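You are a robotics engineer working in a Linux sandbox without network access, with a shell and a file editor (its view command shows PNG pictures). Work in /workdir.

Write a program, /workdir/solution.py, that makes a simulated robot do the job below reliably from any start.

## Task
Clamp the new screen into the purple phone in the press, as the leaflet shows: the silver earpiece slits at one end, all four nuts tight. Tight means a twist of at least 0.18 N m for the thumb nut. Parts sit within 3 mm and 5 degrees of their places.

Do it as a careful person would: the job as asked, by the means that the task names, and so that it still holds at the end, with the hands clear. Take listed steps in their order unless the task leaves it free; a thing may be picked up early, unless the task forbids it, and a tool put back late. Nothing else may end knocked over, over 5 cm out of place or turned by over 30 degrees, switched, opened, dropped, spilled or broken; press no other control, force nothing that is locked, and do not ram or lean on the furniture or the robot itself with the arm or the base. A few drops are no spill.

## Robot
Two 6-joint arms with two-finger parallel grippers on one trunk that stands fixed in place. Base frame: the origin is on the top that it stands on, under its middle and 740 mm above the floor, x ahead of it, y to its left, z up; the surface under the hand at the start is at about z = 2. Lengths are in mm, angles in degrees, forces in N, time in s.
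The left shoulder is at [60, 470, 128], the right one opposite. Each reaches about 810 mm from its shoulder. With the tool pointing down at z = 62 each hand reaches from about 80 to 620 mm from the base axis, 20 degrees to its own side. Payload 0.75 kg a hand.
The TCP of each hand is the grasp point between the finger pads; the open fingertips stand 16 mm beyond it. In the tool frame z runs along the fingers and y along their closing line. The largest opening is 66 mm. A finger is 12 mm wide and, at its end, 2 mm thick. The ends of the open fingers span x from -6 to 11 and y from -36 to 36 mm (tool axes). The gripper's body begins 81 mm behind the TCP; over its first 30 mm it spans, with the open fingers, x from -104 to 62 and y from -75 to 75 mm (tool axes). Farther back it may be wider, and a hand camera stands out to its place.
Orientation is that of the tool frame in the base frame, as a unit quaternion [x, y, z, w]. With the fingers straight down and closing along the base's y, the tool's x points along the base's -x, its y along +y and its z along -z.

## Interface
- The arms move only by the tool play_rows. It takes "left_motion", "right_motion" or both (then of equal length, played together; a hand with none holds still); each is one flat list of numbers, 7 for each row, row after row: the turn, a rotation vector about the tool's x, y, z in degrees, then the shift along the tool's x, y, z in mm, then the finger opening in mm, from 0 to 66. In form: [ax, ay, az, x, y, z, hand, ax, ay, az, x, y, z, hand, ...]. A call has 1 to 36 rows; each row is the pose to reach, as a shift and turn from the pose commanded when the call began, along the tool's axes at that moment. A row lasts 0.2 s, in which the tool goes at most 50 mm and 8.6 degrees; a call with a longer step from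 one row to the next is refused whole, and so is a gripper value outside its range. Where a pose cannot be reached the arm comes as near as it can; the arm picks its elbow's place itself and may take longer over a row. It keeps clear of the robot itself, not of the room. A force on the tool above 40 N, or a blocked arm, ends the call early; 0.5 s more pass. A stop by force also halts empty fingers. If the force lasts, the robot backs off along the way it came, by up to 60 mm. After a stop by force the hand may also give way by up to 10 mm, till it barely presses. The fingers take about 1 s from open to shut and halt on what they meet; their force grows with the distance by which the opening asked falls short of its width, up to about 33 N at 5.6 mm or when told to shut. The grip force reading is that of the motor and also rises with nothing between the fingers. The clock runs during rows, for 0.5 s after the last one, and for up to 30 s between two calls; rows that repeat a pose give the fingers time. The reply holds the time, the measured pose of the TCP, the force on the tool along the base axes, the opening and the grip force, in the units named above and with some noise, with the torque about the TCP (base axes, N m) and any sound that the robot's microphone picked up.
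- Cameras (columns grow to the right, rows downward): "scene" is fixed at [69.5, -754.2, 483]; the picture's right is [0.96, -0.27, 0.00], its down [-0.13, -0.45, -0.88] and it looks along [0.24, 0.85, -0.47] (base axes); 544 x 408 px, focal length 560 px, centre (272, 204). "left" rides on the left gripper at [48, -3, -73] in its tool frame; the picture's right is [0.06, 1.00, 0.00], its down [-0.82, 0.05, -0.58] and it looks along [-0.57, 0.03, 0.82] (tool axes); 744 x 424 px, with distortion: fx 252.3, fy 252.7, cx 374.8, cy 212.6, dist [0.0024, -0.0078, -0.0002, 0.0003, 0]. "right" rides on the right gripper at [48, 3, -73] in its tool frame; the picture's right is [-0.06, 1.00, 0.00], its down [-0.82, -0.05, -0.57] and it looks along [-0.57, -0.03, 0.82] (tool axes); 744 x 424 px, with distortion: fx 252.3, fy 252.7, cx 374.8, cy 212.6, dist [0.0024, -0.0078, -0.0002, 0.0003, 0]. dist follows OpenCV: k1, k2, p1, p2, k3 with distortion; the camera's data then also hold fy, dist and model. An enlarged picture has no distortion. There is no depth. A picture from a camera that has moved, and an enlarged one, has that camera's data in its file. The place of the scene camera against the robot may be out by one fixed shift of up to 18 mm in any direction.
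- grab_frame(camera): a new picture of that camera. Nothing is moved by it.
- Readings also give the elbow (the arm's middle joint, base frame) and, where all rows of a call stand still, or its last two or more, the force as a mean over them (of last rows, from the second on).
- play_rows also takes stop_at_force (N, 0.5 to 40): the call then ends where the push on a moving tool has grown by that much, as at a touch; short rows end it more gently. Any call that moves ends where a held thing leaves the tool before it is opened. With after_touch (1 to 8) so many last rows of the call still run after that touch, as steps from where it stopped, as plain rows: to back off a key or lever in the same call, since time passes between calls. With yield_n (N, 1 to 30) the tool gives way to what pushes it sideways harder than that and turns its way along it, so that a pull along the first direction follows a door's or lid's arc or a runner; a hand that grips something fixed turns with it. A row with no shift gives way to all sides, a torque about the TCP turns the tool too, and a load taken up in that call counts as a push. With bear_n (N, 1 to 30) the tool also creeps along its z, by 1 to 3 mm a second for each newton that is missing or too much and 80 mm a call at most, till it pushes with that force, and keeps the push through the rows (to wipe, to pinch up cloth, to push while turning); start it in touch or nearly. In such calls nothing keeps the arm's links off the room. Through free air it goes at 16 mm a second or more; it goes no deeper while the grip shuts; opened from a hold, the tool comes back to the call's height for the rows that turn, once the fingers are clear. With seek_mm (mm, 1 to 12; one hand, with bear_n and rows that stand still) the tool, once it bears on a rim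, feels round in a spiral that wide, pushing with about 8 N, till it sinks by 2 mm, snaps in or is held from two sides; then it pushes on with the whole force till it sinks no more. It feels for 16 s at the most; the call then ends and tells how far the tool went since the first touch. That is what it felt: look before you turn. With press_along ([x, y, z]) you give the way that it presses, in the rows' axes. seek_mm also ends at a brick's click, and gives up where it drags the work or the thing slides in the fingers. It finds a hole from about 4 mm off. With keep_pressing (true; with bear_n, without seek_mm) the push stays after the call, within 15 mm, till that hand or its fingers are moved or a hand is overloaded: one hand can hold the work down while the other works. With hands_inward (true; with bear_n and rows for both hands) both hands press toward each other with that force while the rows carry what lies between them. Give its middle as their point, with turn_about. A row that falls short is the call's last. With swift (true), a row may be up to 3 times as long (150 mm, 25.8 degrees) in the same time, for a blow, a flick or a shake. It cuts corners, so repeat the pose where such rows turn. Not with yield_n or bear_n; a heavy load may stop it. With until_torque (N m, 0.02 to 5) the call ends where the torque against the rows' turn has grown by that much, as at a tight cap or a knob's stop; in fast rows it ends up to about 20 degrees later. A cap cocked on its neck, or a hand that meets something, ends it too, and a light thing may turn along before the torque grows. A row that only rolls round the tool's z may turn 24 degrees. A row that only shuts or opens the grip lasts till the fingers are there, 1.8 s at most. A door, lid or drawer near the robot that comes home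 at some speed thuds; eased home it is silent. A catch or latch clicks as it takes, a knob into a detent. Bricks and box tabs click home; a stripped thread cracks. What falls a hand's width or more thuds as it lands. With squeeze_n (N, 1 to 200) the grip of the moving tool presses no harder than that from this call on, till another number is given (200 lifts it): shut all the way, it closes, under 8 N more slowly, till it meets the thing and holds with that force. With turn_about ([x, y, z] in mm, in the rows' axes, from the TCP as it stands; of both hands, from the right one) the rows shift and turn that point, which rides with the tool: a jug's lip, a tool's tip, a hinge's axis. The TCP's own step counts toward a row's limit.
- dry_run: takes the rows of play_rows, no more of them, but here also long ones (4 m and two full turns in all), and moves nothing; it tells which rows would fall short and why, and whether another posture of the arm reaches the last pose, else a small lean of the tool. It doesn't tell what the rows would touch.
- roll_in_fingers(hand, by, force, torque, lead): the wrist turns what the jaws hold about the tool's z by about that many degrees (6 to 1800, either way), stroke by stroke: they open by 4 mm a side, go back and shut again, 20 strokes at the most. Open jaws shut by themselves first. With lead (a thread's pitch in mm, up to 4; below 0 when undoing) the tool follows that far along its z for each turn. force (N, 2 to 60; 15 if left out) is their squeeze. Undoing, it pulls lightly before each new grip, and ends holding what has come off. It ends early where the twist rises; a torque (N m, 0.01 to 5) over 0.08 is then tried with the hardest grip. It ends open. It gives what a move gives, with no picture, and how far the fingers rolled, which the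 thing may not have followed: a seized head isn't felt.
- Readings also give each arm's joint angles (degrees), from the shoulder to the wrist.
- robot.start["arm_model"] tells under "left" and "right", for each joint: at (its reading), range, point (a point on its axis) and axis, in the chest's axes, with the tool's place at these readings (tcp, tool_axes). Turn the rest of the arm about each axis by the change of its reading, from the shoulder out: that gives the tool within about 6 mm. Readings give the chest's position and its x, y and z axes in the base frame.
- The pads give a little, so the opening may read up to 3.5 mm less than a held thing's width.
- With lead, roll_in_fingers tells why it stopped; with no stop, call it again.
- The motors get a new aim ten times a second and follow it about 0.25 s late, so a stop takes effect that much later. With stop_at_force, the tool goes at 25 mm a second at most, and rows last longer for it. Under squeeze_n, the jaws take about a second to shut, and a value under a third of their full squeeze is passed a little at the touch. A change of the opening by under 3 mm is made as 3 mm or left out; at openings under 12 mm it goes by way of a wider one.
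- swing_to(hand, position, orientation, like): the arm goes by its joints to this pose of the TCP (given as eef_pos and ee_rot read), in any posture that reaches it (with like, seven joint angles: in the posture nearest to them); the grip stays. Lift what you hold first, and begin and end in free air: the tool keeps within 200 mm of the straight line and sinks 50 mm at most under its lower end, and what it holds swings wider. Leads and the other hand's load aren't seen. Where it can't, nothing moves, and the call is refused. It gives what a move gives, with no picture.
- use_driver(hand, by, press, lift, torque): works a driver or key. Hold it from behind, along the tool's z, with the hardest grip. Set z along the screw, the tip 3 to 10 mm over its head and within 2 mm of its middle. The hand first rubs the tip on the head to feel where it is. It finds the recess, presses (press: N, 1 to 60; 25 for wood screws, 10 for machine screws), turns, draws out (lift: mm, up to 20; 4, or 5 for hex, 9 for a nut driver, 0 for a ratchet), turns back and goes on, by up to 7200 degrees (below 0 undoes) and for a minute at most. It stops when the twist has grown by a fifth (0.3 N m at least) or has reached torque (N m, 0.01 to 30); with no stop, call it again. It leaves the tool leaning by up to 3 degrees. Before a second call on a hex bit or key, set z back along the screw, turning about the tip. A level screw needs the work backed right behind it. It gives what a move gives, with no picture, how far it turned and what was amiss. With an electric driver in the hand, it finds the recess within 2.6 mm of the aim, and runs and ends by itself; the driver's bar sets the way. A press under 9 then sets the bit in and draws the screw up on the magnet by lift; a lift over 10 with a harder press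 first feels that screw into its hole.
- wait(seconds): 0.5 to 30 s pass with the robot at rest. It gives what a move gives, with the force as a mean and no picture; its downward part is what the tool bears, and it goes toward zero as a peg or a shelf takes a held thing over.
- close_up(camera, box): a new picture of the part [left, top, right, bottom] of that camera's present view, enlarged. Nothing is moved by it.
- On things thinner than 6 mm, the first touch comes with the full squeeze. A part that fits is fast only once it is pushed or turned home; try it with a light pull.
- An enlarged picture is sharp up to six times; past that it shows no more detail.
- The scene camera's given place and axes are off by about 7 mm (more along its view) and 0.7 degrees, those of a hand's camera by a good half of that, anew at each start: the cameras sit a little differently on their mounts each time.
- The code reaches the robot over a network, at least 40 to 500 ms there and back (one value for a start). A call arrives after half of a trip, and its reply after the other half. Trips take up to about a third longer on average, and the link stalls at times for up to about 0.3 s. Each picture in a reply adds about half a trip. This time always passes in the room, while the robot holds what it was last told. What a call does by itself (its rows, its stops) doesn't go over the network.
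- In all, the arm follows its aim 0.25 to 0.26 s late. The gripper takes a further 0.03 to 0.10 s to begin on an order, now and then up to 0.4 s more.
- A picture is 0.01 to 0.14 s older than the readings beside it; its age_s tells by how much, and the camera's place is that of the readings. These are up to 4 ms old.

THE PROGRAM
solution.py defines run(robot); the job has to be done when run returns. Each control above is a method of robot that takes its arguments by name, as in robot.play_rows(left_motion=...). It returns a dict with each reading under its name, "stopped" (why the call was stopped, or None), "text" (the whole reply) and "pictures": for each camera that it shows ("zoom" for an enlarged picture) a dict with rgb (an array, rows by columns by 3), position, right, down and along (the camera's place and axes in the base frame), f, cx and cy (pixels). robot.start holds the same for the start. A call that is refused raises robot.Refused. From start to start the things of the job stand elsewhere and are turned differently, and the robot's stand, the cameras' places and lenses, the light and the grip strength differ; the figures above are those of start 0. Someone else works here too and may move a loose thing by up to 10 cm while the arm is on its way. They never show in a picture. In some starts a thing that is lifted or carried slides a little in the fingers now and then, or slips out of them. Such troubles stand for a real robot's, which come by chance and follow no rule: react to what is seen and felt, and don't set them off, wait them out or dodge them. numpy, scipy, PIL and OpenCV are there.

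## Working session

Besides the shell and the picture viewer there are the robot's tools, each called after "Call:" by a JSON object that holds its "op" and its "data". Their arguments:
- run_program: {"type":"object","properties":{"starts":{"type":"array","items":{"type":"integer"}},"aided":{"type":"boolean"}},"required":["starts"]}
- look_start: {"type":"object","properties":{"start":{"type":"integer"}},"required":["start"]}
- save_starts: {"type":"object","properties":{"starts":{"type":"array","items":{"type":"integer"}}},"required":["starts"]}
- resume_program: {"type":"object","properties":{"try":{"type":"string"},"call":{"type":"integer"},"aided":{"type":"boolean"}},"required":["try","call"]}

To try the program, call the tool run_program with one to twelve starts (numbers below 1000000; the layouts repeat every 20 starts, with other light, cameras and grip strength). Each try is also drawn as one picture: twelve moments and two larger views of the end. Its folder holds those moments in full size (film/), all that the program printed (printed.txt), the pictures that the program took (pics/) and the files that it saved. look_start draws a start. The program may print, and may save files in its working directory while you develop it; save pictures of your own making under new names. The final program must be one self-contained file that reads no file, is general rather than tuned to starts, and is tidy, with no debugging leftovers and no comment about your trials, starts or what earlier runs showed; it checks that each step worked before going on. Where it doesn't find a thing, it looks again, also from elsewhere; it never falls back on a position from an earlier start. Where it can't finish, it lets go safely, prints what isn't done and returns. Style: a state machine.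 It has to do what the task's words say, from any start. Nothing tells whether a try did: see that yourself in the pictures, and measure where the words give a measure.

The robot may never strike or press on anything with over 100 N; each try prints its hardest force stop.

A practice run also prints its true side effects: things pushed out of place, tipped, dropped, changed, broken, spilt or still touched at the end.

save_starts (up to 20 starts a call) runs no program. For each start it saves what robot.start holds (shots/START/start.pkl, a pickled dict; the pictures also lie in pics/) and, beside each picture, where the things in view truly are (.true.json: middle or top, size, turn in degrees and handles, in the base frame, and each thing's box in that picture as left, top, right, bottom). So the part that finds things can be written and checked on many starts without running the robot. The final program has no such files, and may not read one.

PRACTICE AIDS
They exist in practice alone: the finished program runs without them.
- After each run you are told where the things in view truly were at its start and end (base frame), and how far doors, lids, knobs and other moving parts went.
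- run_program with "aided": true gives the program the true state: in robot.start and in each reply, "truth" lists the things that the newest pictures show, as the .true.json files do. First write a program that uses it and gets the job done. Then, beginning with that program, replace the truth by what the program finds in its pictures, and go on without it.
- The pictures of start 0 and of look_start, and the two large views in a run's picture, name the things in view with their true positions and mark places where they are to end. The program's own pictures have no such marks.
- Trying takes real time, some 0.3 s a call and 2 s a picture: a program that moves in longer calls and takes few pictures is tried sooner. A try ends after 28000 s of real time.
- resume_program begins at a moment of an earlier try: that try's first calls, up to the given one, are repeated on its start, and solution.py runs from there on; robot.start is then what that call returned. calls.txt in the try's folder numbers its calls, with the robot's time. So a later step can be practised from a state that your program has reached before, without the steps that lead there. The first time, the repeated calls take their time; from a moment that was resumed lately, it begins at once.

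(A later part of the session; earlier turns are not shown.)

```bash
cd /workdir && wc -l src/* dev/*.py build.py && cat src/a_geom.py src/b_shapes.py
```

```text
    96 src/a_geom.py
    89 src/b_shapes.py
   194 src/c_vision.py
   286 src/d_arm.py
   197 src/e_parts.py
   189 src/f_bench.py
    98 src/g_plan.py
   239 src/h_job.py
    45 dev/base0.py
    82 dev/base1.py
    19 dev/data.py
     2 dev/ed.py
   121 dev/fitdev.py
    55 dev/lib.py
    12 dev/t_arm.py
    16 dev/t_base.py
    38 dev/t_cal1.py
    50 dev/t_cal2.py
    66 dev/t_cal3.py
    13 dev/t_cal4.py
    27 dev/t_col.py
    14 dev/t_cramp.py
     8 dev/t_cramp2.py
    22 dev/t_db.py
    24 dev/t_fing.py
    17 dev/t_fing2.py
    38 dev/t_fing3.py
    30 dev/t_fk.py
    19 dev/t_fric.py
    24 dev/t_fric2.py
    15 dev/t_obst.py
    30 dev/t_obst2.py
    44 dev/t_parts.py
    34 dev/t_parts2.py
    25 dev/t_parts3.py
    20 dev/t_pfit.py
    29 dev/t_plan.py
     6 dev/t_press0.py
    32 dev/t_press1.py
    14 dev/t_press2.py
    21 dev/t_press3.py
    13 dev/t_press4.py
    12 dev/t_probe.py
    11 dev/t_read.py
     5 dev/t_rec.py
    16 dev/t_refit.py
    10 dev/t_rim.py
    16 dev/t_rim2.py
    10 dev/t_scr.py
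    12 dev/t_see.py
     7 dev/t_servo.py
    11 dev/t_servo2.py
    16 dev/t_servo3.py
    21 dev/t_sink.py
    13 dev/t_size.py
    29 dev/t_size2.py
    25 dev/t_size3.py
    18 dev/t_slit.py
    22 dev/t_station.py
    20 dev/t_survey.py
     5 dev/t_text.py
    17 dev/t_views.py
    21 dev/util.py
    21 dev/v.py
    91 dev/wrap.py
    16 build.py
  2858 total
"""Clamps a new screen into a phone in a screen press, with two arms and their hand cameras.

Lengths are in mm and angles in degrees. A pose is a 4 x 4 matrix. The world frame is the robot's
base frame; a part's frame lies in the middle of its underside (for a corner stop, under its hole).
"""
import itertools

import cv2
import numpy as np
from scipy.spatial.transform import Rotation


# ---------------------------------------------------------------------------------------------
# Geometry
# ---------------------------------------------------------------------------------------------

def rx(angle):
    c, s = np.cos(np.radians(angle)), np.sin(np.radians(angle))
    return np.array([[1, 0, 0], [0, c, -s], [0, s, c]])


def ry(angle):
    c, s = np.cos(np.radians(angle)), np.sin(np.radians(angle))
    return np.array([[c, 0, s], [0, 1, 0], [-s, 0, c]])


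def rz(angle):
    c, s = np.cos(np.radians(angle)), np.sin(np.radians(angle))
    return np.array([[c, -s, 0], [s, c, 0], [0, 0, 1]])


def pose(rotation, position):
    result = np.eye(4)
    result[:3, :3], result[:3, 3] = rotation, position
    return result


def flat(x=0.0, y=0.0, z=0.0, yaw=0.0):
    return pose(rz(yaw), (x, y, z))


def inverse(frame):
    return pose(frame[:3, :3].T, -frame[:3, :3].T @ frame[:3, 3])


def apply(frame, points):
    return np.asarray(points) @ frame[:3, :3].T + frame[:3, 3]


def turn_of(vector):
    return cv2.Rodrigues(np.radians(np.asarray(vector, float)))[0]


def vector_of(rotation):
    return Rotation.from_matrix(rotation).as_rotvec(degrees=True)


def nudged(frame, step):
    """The frame turned about its own origin by step[:3] and shifted by step[3:], in outer axes."""
    return pose(turn_of(step[:3]) @ frame[:3, :3], frame[:3, 3] + step[3:])


def gap_between(frame, other):
    """The step that `nudged` needs to take `other` to `frame`."""
    return np.r_[vector_of(frame[:3, :3] @ other[:3, :3].T), frame[:3, 3] - other[:3, 3]]


def raised(frame, height):
    return flat(z=height) @ frame


def yaw_of(frame):
    return np.degrees(np.arctan2(frame[1, 0] - frame[0, 1], frame[0, 0] + frame[1, 1]))


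def tilt_of(frame):
    return np.degrees(np.arccos(np.clip(frame[2, 2], -1, 1)))


def levelled(frame):
    return flat(*frame[:3, 3], yaw_of(frame))


def wrapped(angle, period=360.0):
    return (angle + period / 2) % period - period / 2


def unit(vectors):
    return vectors / (np.linalg.norm(vectors, axis=-1, keepdims=True) + 1e-12)


def hand_down(position, yaw, lean=0.0):
    """Tool pose with the fingers down and the camera looking toward yaw; lean tips the fingers that way."""
    return pose(rz(yaw) @ ry(180 - lean), position)


# ---------------------------------------------------------------------------------------------
# Shapes: the edges that a camera can see of a thing, and the solids that hide what lies behind
# ---------------------------------------------------------------------------------------------

UP = np.array([0.0, 0.0, 1.0])


def rounded(length, width, radius, centre=(0, 0), steps=4):
    """Outline of a rectangle with round corners, counter-clockwise."""
    corners = []
    for k, (sx, sy) in enumerate(((1, 1), (-1, 1), (-1, -1), (1, -1))):
        for angle in np.radians(90 * k + np.linspace(0, 90, steps + 1 if radius else 1)):
            corners.append((sx * (length / 2 - radius) + radius * np.cos(angle),
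                            sy * (width / 2 - radius) + radius * np.sin(angle)))
    return np.array(corners) + centre


def polygon(radius, sides, centre=(0, 0)):
    """Outline of a regular polygon with a flat side facing x."""
    angles = (np.arange(sides) + 0.5) * 2 * np.pi / sides
    return radius * np.c_[np.cos(angles), np.sin(angles)] + centre


class Shape:
    """Edge points, each with the normals of its two faces, and convex solids.

    tint, if given, tests the colours just inside and just outside the edges of the top face.
    """

    def __init__(self, middle=(0, 0, 0), tint=None):
        self.middle, self.tint = np.array(middle, float), tint
        self.points, self.tangents, self.faces = np.zeros((0, 3)), np.zeros((0, 3)), np.zeros((0, 2, 3))
        self.line, self.rim_only, self.group = np.zeros(0, bool), np.zeros(0, bool), np.zeros(0, 'U8')
        self.solids = []

    def edge(self, start, end, faces, spacing, group='', line=False, rim_only=False):
        start, end = np.array(start, float), np.array(end, float)
        count = max(1, int(np.linalg.norm(end - start) / spacing))
        shares = (np.arange(count) + 0.5) / count
        self.points = np.r_[self.points, start + shares[:, None] * (end - start)]
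        self.tangents = np.r_[self.tangents, [unit(end - start)] * count]
        self.faces = np.r_[self.faces, [faces] * count]
        self.line = np.r_[self.line, [line] * count]
        self.rim_only = np.r_[self.rim_only, [rim_only] * count]
        self.group = np.r_[self.group, [group] * count]
        return self

    def ring(self, outline, height, spacing, kind='top', group=''):
        """Edges round an outline: the 'top' or 'foot' of a prism, a 'mark' on a face or a drawn 'line'."""
        for a, b in zip(outline, np.roll(outline, -1, 0)):
            if np.linalg.norm(b - a) > 0.01:
                side = unit(np.array([b[1] - a[1], a[0] - b[0], 0]))
                faces = {'top': (UP, side), 'foot': (side, side)}.get(kind, (UP, UP))
                self.edge((*a, height), (*b, height), faces, spacing, group or kind, line=kind == 'line')
        return self

    def walls(self, outline, bottom, top, spacing, group='wall'):
        """The upright edges of a prism, which count where they are its outline in the picture."""
        sides = np.roll(outline, -1, 0) - outline
        normals = unit(np.c_[sides[:, 1], -sides[:, 0], 0 * sides[:, 0]])
        for corner, faces in zip(outline, zip(np.roll(normals, 1, 0), normals)):
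            self.edge((*corner, bottom), (*corner, top), faces, spacing, group, rim_only=True)
        return self

    def solid(self, outline, bottom, top):
        sides = np.roll(outline, -1, 0) - outline
        normals = unit(np.c_[sides[:, 1], -sides[:, 0], 0 * sides[:, 0]])
        offsets = (normals[:, :2] * outline).sum(1)
        self.solids.append((np.r_[normals, [UP, -UP]], np.r_[offsets, top, -bottom] - 0.05))
        return self

    def prism(self, outline, bottom, top, spacing):
        return self.ring(outline, top, spacing).ring(outline, bottom, spacing, 'foot').solid(outline, bottom, top)

    @property
    def radius(self):
        return np.linalg.norm(self.points - self.middle, axis=1).max()

    def visible_from(self, eye):
        facing = np.einsum('nfk,nk->nf', self.faces, unit(eye - self.points))
        seen = np.where(self.rim_only, facing[:, 0] * facing[:, 1] < 0, facing.max(1) > 0.08)
        seen[seen] = ~hidden(self.points[seen], eye, self.solids)
        return seen

    def solids_at(self, frame, margin=0.0):
        turned = [(normals @ frame[:3, :3].T, offsets) for normals, offsets in self.solids]
        return [(normals, offsets + normals @ frame[:3, 3] + margin) for normals, offsets in turned]
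```

```bash
cd /workdir && cat src/c_vision.py
```

```text
# ---------------------------------------------------------------------------------------------
# Pictures, and fitting shapes to them
# ---------------------------------------------------------------------------------------------

class Shot:
    """One picture, white-balanced and free of distortion, with the camera's pose in the world."""

    def __init__(self, picture, gain, camera):
        self.f, self.centre = picture['f'], np.array([picture['cx'], picture['cy']])
        rgb = picture['rgb']
        if picture.get('dist') is not None:
            lens = np.array([[self.f, 0, picture['cx']], [0, picture['fy'], picture['cy']], [0, 0, 1]])
            ideal = lens.copy()
            ideal[1, 1] = self.f
            rgb = cv2.undistort(rgb, lens, np.array(picture['dist'], float), None, ideal)
        self.image = cv2.GaussianBlur(rgb.astype(np.float32) * np.float32(gain), (0, 0), 0.7)
        self.size = np.array(rgb.shape[1::-1])
        self.camera = camera
        self.masked = np.zeros(rgb.shape[:2], np.uint8)
        self.solids = []

    @property
    def eye(self):
        return self.camera[:3, 3]

    def pixels(self, points):
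        local = apply(inverse(self.camera), points)
        return self.f * local[..., :2] / np.maximum(local[..., 2:], 1.0) + self.centre

    def on_level(self, pixels, height):
        rays = np.c_[(np.atleast_2d(pixels) - self.centre) / self.f, np.ones(len(np.atleast_2d(pixels)))]
        rays = rays @ self.camera[:3, :3].T
        return self.eye + rays * ((height - self.eye[2]) / np.minimum(rays[:, 2], -1e-3))[:, None]

    def mask(self, corners):
        cv2.fillPoly(self.masked, [np.round(np.clip(corners, -2e4, 2e4)).astype(np.int32)], 1)

    def shows(self, points, margin=4):
        """Which of the points lie in the picture, behind neither a finger nor a known solid."""
        pixels = self.pixels(points)
        shown = ((pixels >= margin) & (pixels < self.size - margin - 1)).all(1)
        column, row = np.round(np.clip(pixels, 0, self.size - 1)).astype(int).T
        return shown & (self.masked[row, column] == 0) & ~hidden(points, self.eye, self.solids)

    def colours(self, pixels):
        pixels = np.clip(pixels, -1e3, 1e4).astype(np.float32)
        grid = pixels.reshape(len(pixels), -1, 2)
        found = cv2.remap(self.image, grid[..., 0], grid[..., 1], cv2.INTER_LINEAR, borderMode=cv2.BORDER_REPLICATE)
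        return found.reshape(*pixels.shape[:-1], 3)

    def from_above(self, middle, half, grain):
        """The level of `middle` seen from straight above, half cells of grain mm to each side of it.

        Returns the picture and which of its cells are known; columns follow x and rows follow y.
        """
        cells = (np.arange(2 * half + 1) - half) * grain
        x, y = np.meshgrid(middle[0] + cells, middle[1] + cells)
        points = np.dstack([x, y, np.full_like(x, middle[2])])
        pixels = self.pixels(points).astype(np.float32).clip(-1e3, 1e4)
        span = grain * self.f / max(apply(inverse(self.camera), middle)[2], 50.0)
        source = cv2.GaussianBlur(self.image, (0, 0), 0.4 * span) if span > 1.5 else self.image
        view = cv2.remap(source, pixels[..., 0], pixels[..., 1], cv2.INTER_LINEAR, borderMode=cv2.BORDER_REPLICATE)
        unknown = cv2.remap(self.masked, pixels[..., 0], pixels[..., 1], cv2.INTER_NEAREST, borderValue=1)
        return view, (unknown == 0) & (apply(inverse(self.camera), points)[..., 2] > 1)


EDGE_CONTRAST = 12.0


def hidden(points, eye, solids):
    """Which points lie behind one of the convex solids, each given as (normals, offsets)."""
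    result = np.zeros(len(points), bool)
    sight = eye - points
    start = points + 0.3 * unit(sight)
    for normals, offsets in solids:
        room, rate = offsets - start @ normals.T, sight @ normals.T
        reach = room / np.where(np.abs(rate) < 1e-9, 1e-9, rate)
        enter = np.where(rate < 0, reach, 0).max(1).clip(0)
        leave = np.where(rate >= 0, reach, 1).min(1).clip(None, 1)
        result |= enter < leave
    return result


class Trace:
    """The edge points of a shape that a shot should show when the shape has a given pose."""

    def __init__(self, shot, shape, frame):
        eye = apply(inverse(frame), shot.eye)
        keep = shape.visible_from(eye)
        keep[keep] = shot.shows(apply(frame, shape.points[keep]))
        self.shot, self.points, self.line = shot, shape.points[keep], shape.line[keep]
        self.group, self.tint = shape.group[keep], shape.tint
        self.pixels = shot.pixels(apply(frame, self.points))
        along = unit(shot.pixels(apply(frame, self.points + 0.05 * shape.tangents[keep])) - self.pixels)
        self.normals = np.c_[along[:, 1], -along[:, 0]]

    def search(self, reach):
        """Looks across each edge point for the nearest clear edge or bright line."""
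        count = len(self.points)
        self.offset, self.found = np.zeros(count), np.zeros(count, bool)
        if not count:
            return self
        steps = np.arange(-reach - 3, reach + 4)
        along = np.c_[-self.normals[:, 1], self.normals[:, 0]]
        across = self.pixels[:, None] + self.normals[:, None] * steps[:, None]
        profile = sum(self.shot.colours(across + side * along[:, None]) for side in (-1.5, 0, 1.5)) / 3
        grey = profile.mean(2)
        response = np.where(self.line[:, None], 2 * grey[:, 2:-2] - grey[:, :-4] - grey[:, 4:],
                            np.linalg.norm(profile[:, 1:-3] - profile[:, 3:-1], axis=2)).clip(0)
        if self.tint:
            response *= self.tint(profile[:, 4:], profile[:, :-4]) | (self.group != 'top')[:, None]
        before, here, after = response[:, :-2], response[:, 1:-1], response[:, 2:]
        steps = steps[3:-3]
        merit = here / (here + 2 * EDGE_CONTRAST) * np.exp(-0.5 * (steps / (0.9 * reach)) ** 2)
        best = np.argmax(merit * ((here >= before) & (here >= after)), 1)
        a, b, c = (values[np.arange(count), best] for values in (before, here, after))
        self.offset = steps[best] + np.clip(0.5 * (a - c) / np.minimum(a - 2 * b + c, -1e-6), -1, 1)
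        self.found = (b > 0.5 * EDGE_CONTRAST) & (b >= a) & (b >= c)
        return self

    def equations(self, frame):
        """Misfit in pixels of each found edge, and its change with a step of the frame."""
        shot, normals = self.shot, self.normals[self.found]
        arms = self.points[self.found] @ frame[:3, :3].T
        local = apply(inverse(shot.camera), arms + frame[:3, 3])
        depth = np.maximum(local[:, 2:], 1.0)
        ideal = local[:, :2] / depth
        misfit = ((shot.f * ideal + shot.centre - self.pixels[self.found]) * normals).sum(1) - self.offset[self.found]
        slope = np.c_[normals, -(normals * ideal).sum(1)] * shot.f / depth @ shot.camera[:3, :3].T
        return misfit, np.c_[np.radians(np.cross(arms, slope)), slope]


class Fit:
    """A shape's pose refined on the edges in some shots; spread tells how far off the guess may be."""

    def __init__(self, shots, shape, guess, spread, start=None, reaches=(8, 4, 2)):
        self.frame = guess if start is None else start
        prior = np.diag(1 / np.asarray(spread, float) ** 2)
        for reach in reaches:
            traces = [Trace(shot, shape, self.frame).search(reach) for shot in shots]
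            for sweep in range(4):
                misfit, slopes = (np.concatenate(part) for part in zip(*(t.equations(self.frame) for t in traces)))
                weight = 1 / (1 + (misfit / max(reach / (1.5 + sweep), 0.5)) ** 2) ** 2
                self.information = slopes.T @ (weight[:, None] * slopes)
                pull = slopes.T @ (weight * misfit) + prior @ gap_between(self.frame, guess)
                self.frame = nudged(self.frame, -np.linalg.solve(self.information + prior, pull))
        traces = [Trace(shot, shape, self.frame).search(2) for shot in shots]
        self.good = np.concatenate([t.found & (np.abs(t.offset) < 1.0) for t in traces])
        self.group = np.concatenate([t.group for t in traces])
        self.count = int(self.good.sum())
        self.quality = self.count / max(len(self.good), 12)
        self.merit = self.count * self.quality
        self.spread = np.sqrt(np.diag(np.linalg.inv(self.information + prior)))

    def share(self, group):
        chosen = self.group == group
        return self.good[chosen].sum() / max(chosen.sum(), 1)


def match(shot, shape, guesses, radius, grain):
    """Slides each guessed pose level, by up to radius in steps of grain, to where its edges show best.

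    Returns (score, pose) for each guess, the best first.
    """
    middle = apply(guesses[0], shape.middle)
    span = int(np.ceil(radius / grain))
    half = int(1.3 * shape.radius / grain) + span + 4
    view, known = shot.from_above(middle, half, grain)
    known = cv2.erode(known.astype(np.uint8), np.ones((3, 3), np.uint8))
    du, dv = (cv2.Sobel(view, cv2.CV_32F, *order) / 4 for order in ((1, 0), (0, 1)))
    uu, vv, uv = (du * du).sum(2), (dv * dv).sum(2), (du * dv).sum(2)
    slopes = np.dstack([uu - vv, 2 * uv]) * (known / (uu + vv + EDGE_CONTRAST ** 2))[..., None]
    slopes, known = (np.lib.stride_tricks.sliding_window_view(a, (2 * span + 1,) * 2, (0, 1)) for a in (slopes, known))

    def on_level(points):
        sight = points - shot.eye
        return (shot.eye + sight * ((middle[2] - shot.eye[2]) / sight[:, 2:]))[:, :2]

    results = []
    for guess in guesses:
        keep = shape.visible_from(apply(inverse(guess), shot.eye)) & ~shape.line
        keep[keep] = ~hidden(apply(guess, shape.points[keep]), shot.eye, shot.solids)
        spots = on_level(apply(guess, shape.points[keep]))
        along = unit(on_level(apply(guess, shape.points[keep] + 0.05 * shape.tangents[keep])) - spots)
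        column, row = (np.round((spots - middle[:2]) / grain).astype(int) + half - span).clip(0, 2 * (half - span)).T
        doubled = np.c_[along[:, 1] ** 2 - along[:, 0] ** 2, -2 * along[:, 0] * along[:, 1]].astype(np.float32)
        votes = np.einsum('nk,nkij->nij', doubled, slopes[row, column]).clip(0)
        scores = (votes ** 2).sum(0) / (0.7 * known[row, column].sum(0) + 0.3 * len(row) + 1)
        best = np.unravel_index(np.argmax(scores), scores.shape)
        stretch = (apply(guess, shape.middle)[2] - shot.eye[2]) / (middle[2] - shot.eye[2])
        results.append((scores[best], flat(*((np.array(best[::-1]) - span) * grain * stretch)) @ guess))
    return sorted(results, key=lambda result: -result[0])
```

```bash
cd /workdir && cat src/d_arm.py
```

```text
# ---------------------------------------------------------------------------------------------
# The arms. A hand's frame has the tool's axes and lies on the roll axis, level with the fingertips.
# ---------------------------------------------------------------------------------------------

UPPER_ARM, FOREARM, WRIST = np.array([59.5, 0.0, 300.0]), 300.0, 199.75
TIP_BEYOND, TIP_ASIDE, WIDEST = 17.2, 4.2, 66.0
JOINT_LOW, JOINT_HIGH = np.array([-120, -90, 20, -80, 12, -172]), np.array([120, 66, 172, 80, 122, 172])
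JOINT_LEVER = np.radians([450, 450, 400, 217, 217, 60])
JOINT_FRICTION = np.array([0.25, 0.66, 0.42, 0.12, 0.22, 0.28])
JOINT_SAG = np.array([0, 0.17, 0.16, 1.0, 1.0, 0])
SIDEWAYS = np.array([1, 0, 0, 1, 0, 1])

# What the readings miss: joint offsets, bending under weight, the hand's turn and shift, the base's tilt.
ERROR_SPREAD = np.r_[1.2, 1.2, 1.2, 2.5, 2.5, 2.5, 0.1, 0.1, 0.3, 0.3, 0.4, 0.4, 0.4, 1.2, 1.2, 1.2, 0.3, 0.3]


class Setback(Exception):
    """A step did not work out, and has to be begun anew."""


def tool_at(q):
    """The TCP's pose, from the shoulder, at the joint angles q."""
    upper = rz(q[0]) @ ry(q[1])
    fore = upper @ ry(q[2])
    axes = fore @ rz(q[3]) @ ry(q[4]) @ rz(q[5])
    return pose(axes, upper @ UPPER_ARM + FOREARM * fore[:, 2] + WRIST * axes[:, 2])


def joints_at(tool):
    """The elbow-up joint angles for a TCP pose; out of reach, the elbow comes out straight."""
    wrist, upper = tool[:3, 3] - WRIST * tool[:3, 2], np.linalg.norm(UPPER_ARM)
    bend = np.arccos(np.clip((wrist @ wrist - upper ** 2 - FOREARM ** 2) / (2 * upper * FOREARM), -1, 1))
    crank = np.arctan2(UPPER_ARM[0], UPPER_ARM[2])
    rise = np.arctan2(np.hypot(*wrist[:2]), wrist[2]) - np.arctan2(np.sin(bend), upper / FOREARM + np.cos(bend))
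    q = np.degrees([np.arctan2(wrist[1], wrist[0]), rise - crank, bend + crank])
    rest = (rz(q[0]) @ ry(q[1] + q[2])).T @ tool[:3, :3]
    pitch = np.arccos(np.clip(rest[2, 2], -1, 1))
    return np.r_[q, np.degrees([np.arctan2(rest[1, 2], rest[0, 2]), pitch, np.arctan2(rest[2, 1], -rest[2, 0])])]


def weight_torques(q):
    """The torque in N m that the arm's weight puts on each joint."""
    (s1, sf, s3, s4), (c1, cf, c3, c4) = (f(np.radians([q[1], q[1] + q[2], q[3], q[4]])) for f in (np.sin, np.cos))
    elbow = 3.44 * sf + 0.7 * (cf * c3 * s4 + sf * c4)
    return np.array([0, 0.94 * c1 + 5.85 * s1 + elbow, elbow, -0.7 * sf * s3 * s4, 0.7 * (sf * c3 * c4 + cf * s4), 0])


def finger_edges(gap):
    """The fingers' edges that the hand's own camera sees, in the hand's frame."""
    shape, faces = Shape(), (-UP, -UP)
    for side in (1, -1):
        def spot(x, y, z=0.0):
            return np.array([TIP_ASIDE + x, side * (gap / 2 + y), z])
        shape.edge(spot(4.2, -0.065), spot(-4.2, -0.065), faces, 0.8)
        shape.edge(spot(-5.5, 0, -1.5), spot(-17.33, 3.31, -34), faces, 2.0)
        shape.edge(spot(5.23, 2.28, -1.5), spot(9.35, 12.95, -24), faces, 1.5)
    return shape


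class Arm:
    """One arm with its gripper and camera, moved by what is known of its errors and its joints' friction."""

    def __init__(self, robot, name):
        self.robot, self.name = robot, name
        self.side = side = 1 if name == 'left' else -1
        self.shoulder = np.array([60.0, 470.0 * side, 128.0])
        axes = [[0.0593 * side, -0.8174, -0.5729], [0.9982, 0.0491 * side, 0.0332 * side], [0, -0.5739, 0.8189]]
        self.lens = pose(Rotation.from_matrix(axes).as_matrix(), (48, -3 * side, -73 - TIP_BEYOND))
        picture = robot.start['pictures'][name]
        self.focal, self.centre = picture['f'], np.array([picture['cx'], picture['cy']])
        self.half_size = np.array(picture['rgb'].shape[1::-1]) / 2
        self.gain = np.full(3, 170.0 / np.percentile(picture['rgb'], 75))
        self.errors = np.zeros(len(ERROR_SPREAD))
        self.bias, self.trim = np.zeros(6), np.zeros(6)
        self.read(robot.start)
        self.opening, self.aim, self.slack = WIDEST, None, np.zeros(3)

    # The model

    def fixings(self, errors):
        base = pose(turn_of((*errors[16:18], 0)), self.shoulder)
        return base, pose(turn_of(errors[10:13]), errors[13:16] + TIP_BEYOND * UP)

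    def hand_at(self, q, errors=None):
        errors = self.errors if errors is None else errors
        base, tips = self.fixings(errors)
        return base @ tool_at(q + errors[:6] + np.r_[0, errors[6:10], 0] * weight_torques(q)) @ tips

    def joints_for(self, hand):
        base, tips = self.fixings(self.errors)
        q = joints_at(inverse(base) @ hand @ inverse(tips)) - self.errors[:6]
        return q - np.r_[0, self.errors[6:10], 0] * weight_torques(q)

    def reaches(self, hand):
        q = self.joints_for(hand)
        return ((q > JOINT_LOW) & (q < JOINT_HIGH)).all() and q[2] + self.errors[2] > 15

    @property
    def hand(self):
        return self.hand_at(self.q)

    def read(self, reply):
        angles = np.delete(reply[self.name + '_joint angles'], 2) * np.where(SIDEWAYS, -self.side, 1)
        self.q = joints_at(pose(tool_at(angles)[:3, :3], reply[self.name + '_eef_pos'] - self.shoulder))
        self.width = reply[self.name + '_grip_width']
        return reply

    # Moves

    def resting_aim(self, q):
        """The command under which no joint is urged away from q."""
        return q + self.bias - JOINT_SAG * weight_torques(q)

    def take_aim(self):
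        """Commands the present pose anew, so that the pose which rows start from is known."""
        aim = self.resting_aim(self.q)
        tool = flat(*self.shoulder) @ tool_at(aim)
        turn = Rotation.from_matrix(tool[:3, :3]).as_quat()
        self.read(self.robot.swing_to(hand=self.name, position=tool[:3, 3].tolist(), orientation=turn.tolist()))
        self.aim = aim

    def play(self, aims, **options):
        """Commands the joint angles one after the other, a row each."""
        if self.aim is None:
            self.take_aim()
        steps = [self.aim]
        for aim in aims:
            leap = np.abs(gap_between(tool_at(aim), tool_at(steps[-1])))
            parts = int(max(np.linalg.norm(leap[:3]) / 8, np.linalg.norm(leap[3:]) / 46)) + 1
            steps += list(np.linspace(steps[-1], aim, parts + 1)[1:])
        for first in range(1, len(steps), 36):
            shifts = [inverse(tool_at(self.aim)) @ tool_at(aim) for aim in steps[first:first + 36]]
            rows = np.concatenate([np.r_[vector_of(shift[:3, :3]), shift[:3, 3], self.opening] for shift in shifts])
            reply = self.read(self.robot.play_rows(**{self.name + '_motion': rows.tolist()}, **options))
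            self.aim = steps[first + len(shifts) - 1]
            if reply['stopped']:
                self.aim = None
                raise Setback(f'the {self.name} arm was stopped: {reply["stopped"]}')
            if 'out of reach' in reply['text']:
                self.take_aim()

    def follow(self, path, free=True):
        """Leads the joints along a path against their friction; in free air it learns from the miss."""
        moving = np.abs(np.array(path) - self.q).max(0) * JOINT_LEVER > 0.2
        path = np.where(moving, path, self.q)
        ways = np.sign(np.diff(path, axis=0, prepend=[self.q]))
        aims = [self.resting_aim(q) + way * JOINT_FRICTION for q, way in zip(path, ways)]
        self.play(aims + aims[-1:] + [self.resting_aim(path[-1])])
        if free:
            self.bias += 0.15 * np.clip(path[-1] - self.q, -0.4, 0.4) * moving

    def straight(self, start, end, pace):
        """The joint path of a straight move between two hand poses, pace mm a row."""
        gap = gap_between(end, start)
        rows = int(max(np.linalg.norm(gap[:3]) / 6, np.linalg.norm(gap[3:]) / pace)) + 1
        return [self.joints_for(nudged(start, gap * share)) for share in np.arange(1, rows + 1) / rows]

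    def move(self, hand, pace=15.0, free=True):
        if not self.reaches(hand):
            raise Setback(f'the {self.name} arm cannot reach a pose')
        self.follow(self.straight(self.hand, hand, pace), free)

    def hover(self, hand, within, tries=6):
        """Comes down to a pose, each joint always from the same side, until it is met within so many mm.

        The joints stay loaded, so that `sink` can go on from here without any lost motion.
        """
        if not self.reaches(hand):
            raise Setback(f'the {self.name} arm cannot reach a pose')
        q, top = self.joints_for(hand), self.joints_for(raised(hand, 6))
        ways = np.sign(q - top + 0.03 * SIDEWAYS)[[5, 1, 2, 3, 4, 5]]
        path = [top - 0.3 * ways * SIDEWAYS] * 2 + [top, (top + q) / 2, q]
        for attempt in range(tries):
            back = np.sign(path[0] - self.q)
            self.play([self.resting_aim(step) + self.trim + way * JOINT_FRICTION
                       for step, way in zip(path, [back, back, ways, ways, ways])])
            self.trim += max(0.8 / (attempt + 1), 0.35) * np.clip(q - self.q, -0.6, 0.6)
            miss = gap_between(hand, self.hand)
            if np.linalg.norm(miss * (0.5, 0.5, 1, 1, 1, 0.25)) < within * (1 + 0.1 * attempt):
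                break
        outward, spot = rz(q[0])[:, 0], tool_at(q)[:3, 3]
        amends = 0.6 * (miss[3:] @ outward * outward + miss[5] * UP)
        easing = np.radians(ways[0] * JOINT_FRICTION[0]) * np.cross(UP, spot)
        self.slack = tool_at(self.aim)[:3, 3] - spot + amends - easing

    def sink(self, hand, pace=3.0):
        """Goes on from a hover to a pose under it, by a pure shift. Returns how far the hand stays over it."""
        start, end = tool_at(self.aim), tool_at(self.joints_for(hand))[:3, 3] + self.slack
        rows = int(np.linalg.norm(end - start[:3, 3]) / pace) + 1
        self.play([joints_at(pose(start[:3, :3], spot)) for spot in np.linspace(start[:3, 3], end, rows + 1)[1:]])
        return self.hand[2, 3] - hand[2, 3]

    def wiggle(self, radial, tangential):
        """Circles the command level round its place, so that a part which bears on an edge slides off it."""
        start = tool_at(self.aim)
        angles = np.radians(np.arange(180, 541, 45))
        circle = np.c_[radial * np.cos(angles), tangential * np.sin(angles), 0 * angles] @ rz(self.q[0]).T
        self.play([joints_at(flat(*step) @ start) for step in (*circle, np.zeros(3))])

    def roll(self, by, pace=22.0, **options):
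        """Turns the wrist alone, pace degrees a row. Returns why it was stopped, or None."""
        if self.aim is None:
            self.take_aim()
        turns = np.linspace(0, by, int(abs(by) / pace) + 2)[1:]
        rows = [value for turn in turns for value in (0, 0, turn, 0, 0, 0, self.opening)]
        reply = self.read(self.robot.play_rows(**{self.name + '_motion': rows}, **options))
        self.aim = None if reply['stopped'] else self.aim + by * np.eye(6)[5]
        return reply['stopped']

    def rest(self, rows=1, **options):
        self.play([self.resting_aim(self.q)] * rows, **options)

    def set_fingers(self, opening, **options):
        self.opening = min(opening, WIDEST)
        self.rest(**options)

    # Pictures

    def shoot(self, points=None, gap=None):
        """A picture from the hand's camera, enlarged round some points if given; gap is that of the fingers."""
        if points is None:
            picture = self.robot.grab_frame(camera=self.name)['pictures'][self.name]
        else:
            local = apply(inverse(self.hand @ self.lens), points)
            pixels = self.focal * local[:, :2] / np.maximum(local[:, 2:], 20) + self.centre
            low, high = (np.clip(end, 0, 2 * self.half_size) for end in (pixels.min(0), pixels.max(0)))
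            half = np.clip(max((high - low) / 2 / self.half_size), 1 / 5, 0.99) * self.half_size
            middle = np.clip((low + high) / 2, half, 2 * self.half_size - half)
            box = np.r_[middle - half, middle + half].clip(0).tolist()
            picture = self.robot.close_up(camera=self.name, box=box)['pictures']['zoom']
        shot = Shot(picture, self.gain, self.hand @ self.lens)
        if gap != 0:
            self.mask_fingers(shot, self.width if gap is None else gap)
        return shot

    def mask_fingers(self, shot, gap):
        outline = np.array([(6, -0.8, 1), (-6, -0.8, 1), (-20.6, 3.2, -40), (13.3, 21.4, -40), (13.3, 50, -40), (6, 2.4, 1)])
        for side in (1, -1):
            corners = apply(self.hand, (outline + (TIP_ASIDE, gap / 2, 0)) * (1, side, 1))
            near, far, inner, knee, wide, outer = shot.pixels(corners)
            down, out = 12 * (inner - far), 12 * (wide - knee)
            shot.mask([near, far, far + down, knee + out + down, knee + out, knee, outer])

    def find_fingers(self):
        """Finds where the camera truly sits against the fingertips. Returns whether they were seen well."""
        shape = finger_edges(self.width)
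        shot = self.shoot(apply(self.hand, [(0, y, z) for y in (-45, 45) for z in (-20, 20)]), gap=0)
        shot.camera = pose(rx(180), (0, 0, 0)) @ self.lens
        guesses = [pose(rx(180), shot.camera[:3, 2] * depth) for depth in np.arange(-24, 25, 1.5)]
        fits = [Fit([shot], shape, guess, (0.1, 0.1, 0.1, 9, 9, 9))
                for _, guess in match(shot, shape, guesses, 14, 0.5)[:4]]
        best = max(fits, key=lambda fit: fit.count)
        if best.quality > 0.6:
            self.lens = flat(*-(rx(180) @ best.frame[:3, 3])) @ self.lens
        return best.quality > 0.6


def calibrate(arms, sightings, press):
    """Solves for the arms' errors and the press's pose, so that all sightings of the press agree.

    A sighting is (arm, joint angles, the press's pose in the camera's frame, weights of its six misfits).
    """
    count = len(ERROR_SPREAD)

    def unpack(values):
        errors = {arm.name: values[3 + k * count:3 + (k + 1) * count] for k, arm in enumerate(arms)}
        return flat(*values[:2], press[2, 3], values[2]), errors

    def misfits(values):
        guess, errors = unpack(values)
        return np.concatenate([weights @ gap_between(arm.hand_at(q, errors[arm.name]) @ arm.lens @ seen, guess)
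                               for arm, q, seen, weights in sightings])

    values = np.concatenate([[*press[:2, 3], yaw_of(press)]] + [arm.errors for arm in arms])
    prior = np.r_[np.zeros(3), np.tile(ERROR_SPREAD, len(arms)) ** -2]
    for sweep in range(4):
        misfit = misfits(values)
        slopes = np.array([misfits(values + 1e-4 * step) - misfit for step in np.eye(len(values))]).T / 1e-4
        size = np.linalg.norm(misfit.reshape(-1, 6), axis=1)
        trust = np.repeat(1 / (1 + (size / 4) ** 2 * (sweep > 1)), 6)
        normal = slopes.T @ (trust[:, None] * slopes) + np.diag(prior)
        values = values - np.linalg.solve(normal, slopes.T @ (trust * misfit) + prior * values)
    press, errors = unpack(values)
    for arm in arms:
        arm.errors = errors[arm.name]
    return press
```

```bash
cd /workdir && cat src/e_parts.py
```

```text
# ---------------------------------------------------------------------------------------------
# The press and the parts. The press's frame lies in the middle of its top face, y along its length.
# ---------------------------------------------------------------------------------------------

PRESS_TOP, BOLT_TOP, THREAD_START, NUT_SEAT, PITCH = 18.0, 49.65, 46.6, 41.5, 1.0
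CORNERS = ((1, 1), (-1, 1), (-1, -1), (1, -1))
BOLTS = [(46.0 * x, 32.0 * y) for x, y in CORNERS]
PEGS = [(37.8 * x, 70.8 * y) for x, y in CORNERS]
SLIT_AT = 53.9


def press_shape():
    shape = Shape().prism(rounded(129.5, 199.5, 5.3, steps=3), -15.5, -0.7, 6)
    shape.ring(rounded(59.67, 125.46, 6.3, steps=3), 0, 4, 'line')
    for bolt, peg in zip(BOLTS, PEGS):
        shape.ring(polygon(2.08, 10, bolt), BOLT_TOP, 2, 'mark', 'bolt').solid(polygon(2.9, 8, bolt), 0, 48)
        shape.walls(polygon(3.02, 24, bolt), 35, 47.3, 3, 'bolt').ring(rounded(3.73, 3.73, 0, peg), 8.7, 1.5, 'mark', 'peg')
    return shape


def stop_shape():
    outline = np.array([(7.0, 7), (-20, 7), (-20, -7), (-7, -7), (-7, -20), (7, -20)])
    shape = Shape((-6.5, -6.5, 11)).ring(outline, 11, 1.5).ring(outline, 0, 3, 'foot')
    shape.ring(rounded(6.63, 6.63, 0), 11, 1.5, 'mark')
    return shape.solid(rounded(27, 14, 0, (-6.5, 0)), 0, 11).solid(rounded(14, 27, 0, (0, -6.5)), 0, 11)


def purple_edge(inside, outside):
    return inside @ (0.5, -1, 0.5) > np.maximum(outside @ (0.5, -1, 0.5), 0) + 3


def slab_shape(length, width, height, radius, colour):
    outline = rounded(length, width, radius)
    return Shape((0, 0, height), lambda inside, outside: colour(inside)).ring(outline, height, 3).solid(outline, 0, height - 0.1)


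def phone_shape():
    outline = rounded(126.65, 60.35, 7.8)
    shape = Shape((0, 0, 6.6), purple_edge).ring(outline, 6.6, 3).solid(outline, 0, 4.8)
    shape.ring(rounded(65.46, 43.3, 2, (-6.95, 0), 1), 5.27, 3, 'mark')
    shape.ring(rounded(10.7, 25.5, 0.5, (53.1, 0), 1), 5, 3, 'mark')
    return shape.ring(rounded(4.3, 17.8, 1.9, (53.7, 0), 2), 5, 2, 'mark', 'slit')


def screen_shape():
    return slab_shape(122, 56.26, 2.95, 5.8, dark).ring(rounded(4.2, 18.4, 2, (SLIT_AT, 0), 2), 2.95, 2, 'mark', 'slit')


def plate_shape():
    outline, knob = rounded(120, 116, 0), polygon(16, 24)
    shape = Shape((0, 0, 10)).ring(outline, 10, 5).ring(outline, 0, 5, 'foot')
    for x, y in BOLTS:
        shape.ring(polygon(4.2, 12, (y, x)), 10, 3, 'mark')
    return shape.ring(knob, 33.5, 4).ring(knob, 19, 4, 'foot').solid(knob, 19, 33.5)


def ring_shape(radius, sides, bottom, top, hole):
    outline = polygon(radius, sides)
    shape = Shape((0, 0, top)).prism(outline, bottom, top, 1.3).walls(outline, bottom + 1, top - 1, 2)
    return shape.ring(polygon(hole, 20), top, 2, 'mark')


def yellow(view):
    red, green, blue = cv2.split(view)
    return (blue < 0.5 * red) & (green > 0.55 * red) & (red > 60)


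def red(view):
    return (view[..., 0] > 1.8 * view[..., 1]) & (view[..., 0] > 50)


def blue(view):
    return (view[..., 2] > 1.6 * view[..., 0]) & (view[..., 2] > 60)


def dark(view):
    return view.max(2) < 100


def pierced(view):
    """Small dark spots in something white."""
    filled = cv2.morphologyEx(view[..., 2], cv2.MORPH_CLOSE, np.ones((7, 7), np.uint8))
    return (filled > 135) & (view[..., 2] < 0.62 * filled)


class Kind:
    """One kind of part: how it looks, how it is held and where it goes.

    sign: (test of the colour, height, least and most area) of the patch by which it is spotted.
    period: the turn after which it fits its place again.
    holds: (x, y, yaw) of the grips; tips: how far over its underside the fingertips go.
    places: its poses in the press; entry: how far over its place it meets what guides it.
    floor: how far over its place the fingertips have to stay; from there it drops in.
    """

    def __init__(self, name, shape, sign, period, holds, width, tips, places, entry, squeeze=20, lean=20, floor=0):
        self.name, self.shape, self.sign, self.period = name, shape, sign, period
        self.width, self.tips, self.places, self.entry, self.squeeze = width, tips, places, entry, squeeze
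        self.height, self.floor = shape.points[:, 2].max(), floor
        self.grips = [(hand_down((x, y, tips + 0.12 * max(abs(tilt) - 4, 0)), yaw, tilt) @ flat(x=-3), abs(tilt))
                      for x, y, yaw in holds for tilt in (0, 4, -4, 10, -10, 20, -20, 30, -30) if abs(tilt) <= lean]

    def turned(self, frame, yaw):
        """The frame turned about the middle of the shape."""
        return frame @ flat(*self.shape.middle, yaw) @ flat(*-self.shape.middle)

    def box(self, frame, margin):
        """The corners of a box round the part."""
        low, high = self.shape.points.min(0), self.shape.points.max(0)
        return apply(frame, list(itertools.product(*zip(low - (margin, margin, 0), high + (margin, margin, 0)))))

    def misplacement(self, frame, goal):
        """How far a pose is off a goal: sideways, in height, in tilt and in turn."""
        gap = inverse(goal) @ frame
        turn = abs(wrapped(yaw_of(gap), self.period)) * (self.period > 90)
        return np.array([np.linalg.norm(gap[:2, 3]), abs(gap[2, 3]), tilt_of(gap), turn])


ACROSS = [(0, 0, 0), (0, 0, 180)]
ALL_ROUND = [(0, 0, yaw) for yaw in range(0, 360, 30)]
STOP = Kind('corner stop', stop_shape(), (yellow, 11, 200, 2200), 360,
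            [(0, -6.5, 0), (0, -6.5, 180), (-6.5, 0, 90), (-6.5, 0, 270)], 27, 3.0,
            [flat(*peg, 0, 90 * k) for k, peg in enumerate(PEGS)], 9.0, lean=30)
BASE_PAD = Kind('base pad', slab_shape(124.7, 58.85, 4.3, 6.8, red), (red, 10, 4500, 12000), 180,
                ACROSS, 59, 1.2, [flat(yaw=-90)], 11.0, squeeze=14, lean=10)
PHONE = Kind('phone', phone_shape(), (dark, 8, 1700, 4200), 360,
             ACROSS, 60, 1.8, [flat(z=5, yaw=-90)], 6.0, lean=10)
SCREEN = Kind('screen', screen_shape(), (dark, 10, 3500, 11000), 360,
              ACROSS, 56.5, 0.6, [flat(z=10.5, yaw=-90)], 2.5, squeeze=14, lean=4, floor=2.5)
TOP_PAD = Kind('top pad', slab_shape(120.3, 56, 6.9, 6.8, blue), (blue, 10, 4500, 12000), 180,
               ACROSS, 56, 2.0, [flat(z=13.5, yaw=-90)], 2.0, squeeze=14)
PLATE = Kind('pressure plate', plate_shape(), (dark, 32, 550, 1900), 180,
             ALL_ROUND, 32, 20.0, [flat(z=20.3, yaw=-90)], BOLT_TOP - 20.3, squeeze=30)
SPACER = Kind('spacer', ring_shape(9, 20, 0, 10, 3.64), (pierced, 12, 8, 110), 30,
              ALL_ROUND, 18, 2.0, [flat(*bolt, 31.5) for bolt in BOLTS], BOLT_TOP - 31.5, floor=4.5)
NUT = Kind('thumb nut', ring_shape(13, 12, 4, 14, 3.35), STOP.sign, 30,
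           ALL_ROUND, 25, 2.5, [flat(*bolt, THREAD_START) for bolt in BOLTS], BOLT_TOP - THREAD_START)
LEAFLET_ORDER = (STOP, BASE_PAD, PHONE, SCREEN, TOP_PAD, PLATE, SPACER, NUT)
PRESS = press_shape()
RIM = Shape((0, 0, 8)).ring(rounded(123.9, 58.36, 6.8), 8, 3, 'line')
SLIT = Shape((SLIT_AT, 0, 8.45)).ring(rounded(4.2, 18.4, 2, (SLIT_AT, 0), 2), 8.45, 1.5, 'mark')


class Part:
    """A part that has been found. Once it is in the press, its frame is kept in the press's frame."""

    def __init__(self, kind, frame):
        self.kind, self.frame, self.place, self.tries = kind, frame, None, 0

    def frame_in(self, press):
        return self.frame if self.place is None else press @ self.frame

    def covers(self, spot, press, margin):
        local, points = apply(inverse(self.frame_in(press)), spot)[:2], self.kind.shape.points[:, :2]
        return ((local > points.min(0) - margin) & (local < points.max(0) + margin)).all()


def slit_shows(shot, shape, frame):
    """1 if the bright earpiece slit shows where a pose has it, -1 if it does not, 0 if that end is hidden."""
    level = shape.points[shape.group == 'slit'][0, 2]
    spots = apply(frame, [(SLIT_AT + 1.5 * x, y, level) for x in range(-5, 6) for y in (-5, 0, 5)])
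    grey = shot.colours(shot.pixels(spots)).reshape(11, 9).mean(1)
    if (grey[3:-3] - np.maximum(grey[:-6], grey[6:])).max() > 60:
        return 1
    return -int(shot.shows(spots[9:-9]).all())


def locate(shot, kind, guess, radius, turn, spread=(4, 4, 6, 4, 4, 4)):
    """Finds a part within radius and turn of a guess. Returns the best fit, which may be a poor one."""
    shape, small = kind.shape, kind.shape.radius < 30
    step = 6 if small else 3
    reach = min(turn, kind.period / 2)
    guesses = [kind.turned(guess, yaw) for yaw in step * np.arange(-(reach // step), reach // step + 1)]
    matches = match(shot, shape, guesses, radius, 0.6 if small else 1.2)
    starts = [frame for _, frame in matches[:3]] + [guess]
    best = max((Fit([shot], shape, start, spread) for start in starts), key=lambda fit: fit.merit)
    if 'slit' in shape.group:
        other = kind.turned(best.frame, 180)
        if slit_shows(shot, shape, other) > slit_shows(shot, shape, best.frame):
            return Fit([shot], shape, other, spread)
    return best


def locate_press(shot, guess):
    """The best fit of the press near a guess whose height is well known."""
    starts = (guess, match(shot, PRESS, [guess], 10, 1.0)[0][1])
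    fits = [Fit([shot], PRESS, guess, (0.4, 0.4, 0.6, 3, 3, 2), start, reaches)
            for start in starts for reaches in ((3, 2, 2), (8, 4, 2))]
    return max(fits, key=lambda fit: fit.count - 5 * (fit.frame[2, 3] - guess[2, 3]) ** 2)


def screen_seated(shot, phone):
    """Whether the phone's rim shows all along the screen, with the screen's slit at its place within it."""
    rim = Fit([shot], RIM, phone, (0.3, 0.3, 1, 2, 2, 0.5), reaches=(10, 6, 4, 2))
    slit = Fit([shot], SLIT, rim.frame, (0.01, 0.01, 0.01, 3, 3, 0.01))
    offset = (inverse(rim.frame) @ slit.frame)[:2, 3]
    return rim.quality > 0.75 and slit.quality > 0.7 and (np.abs(offset) < (1.4, 0.9)).all()
```

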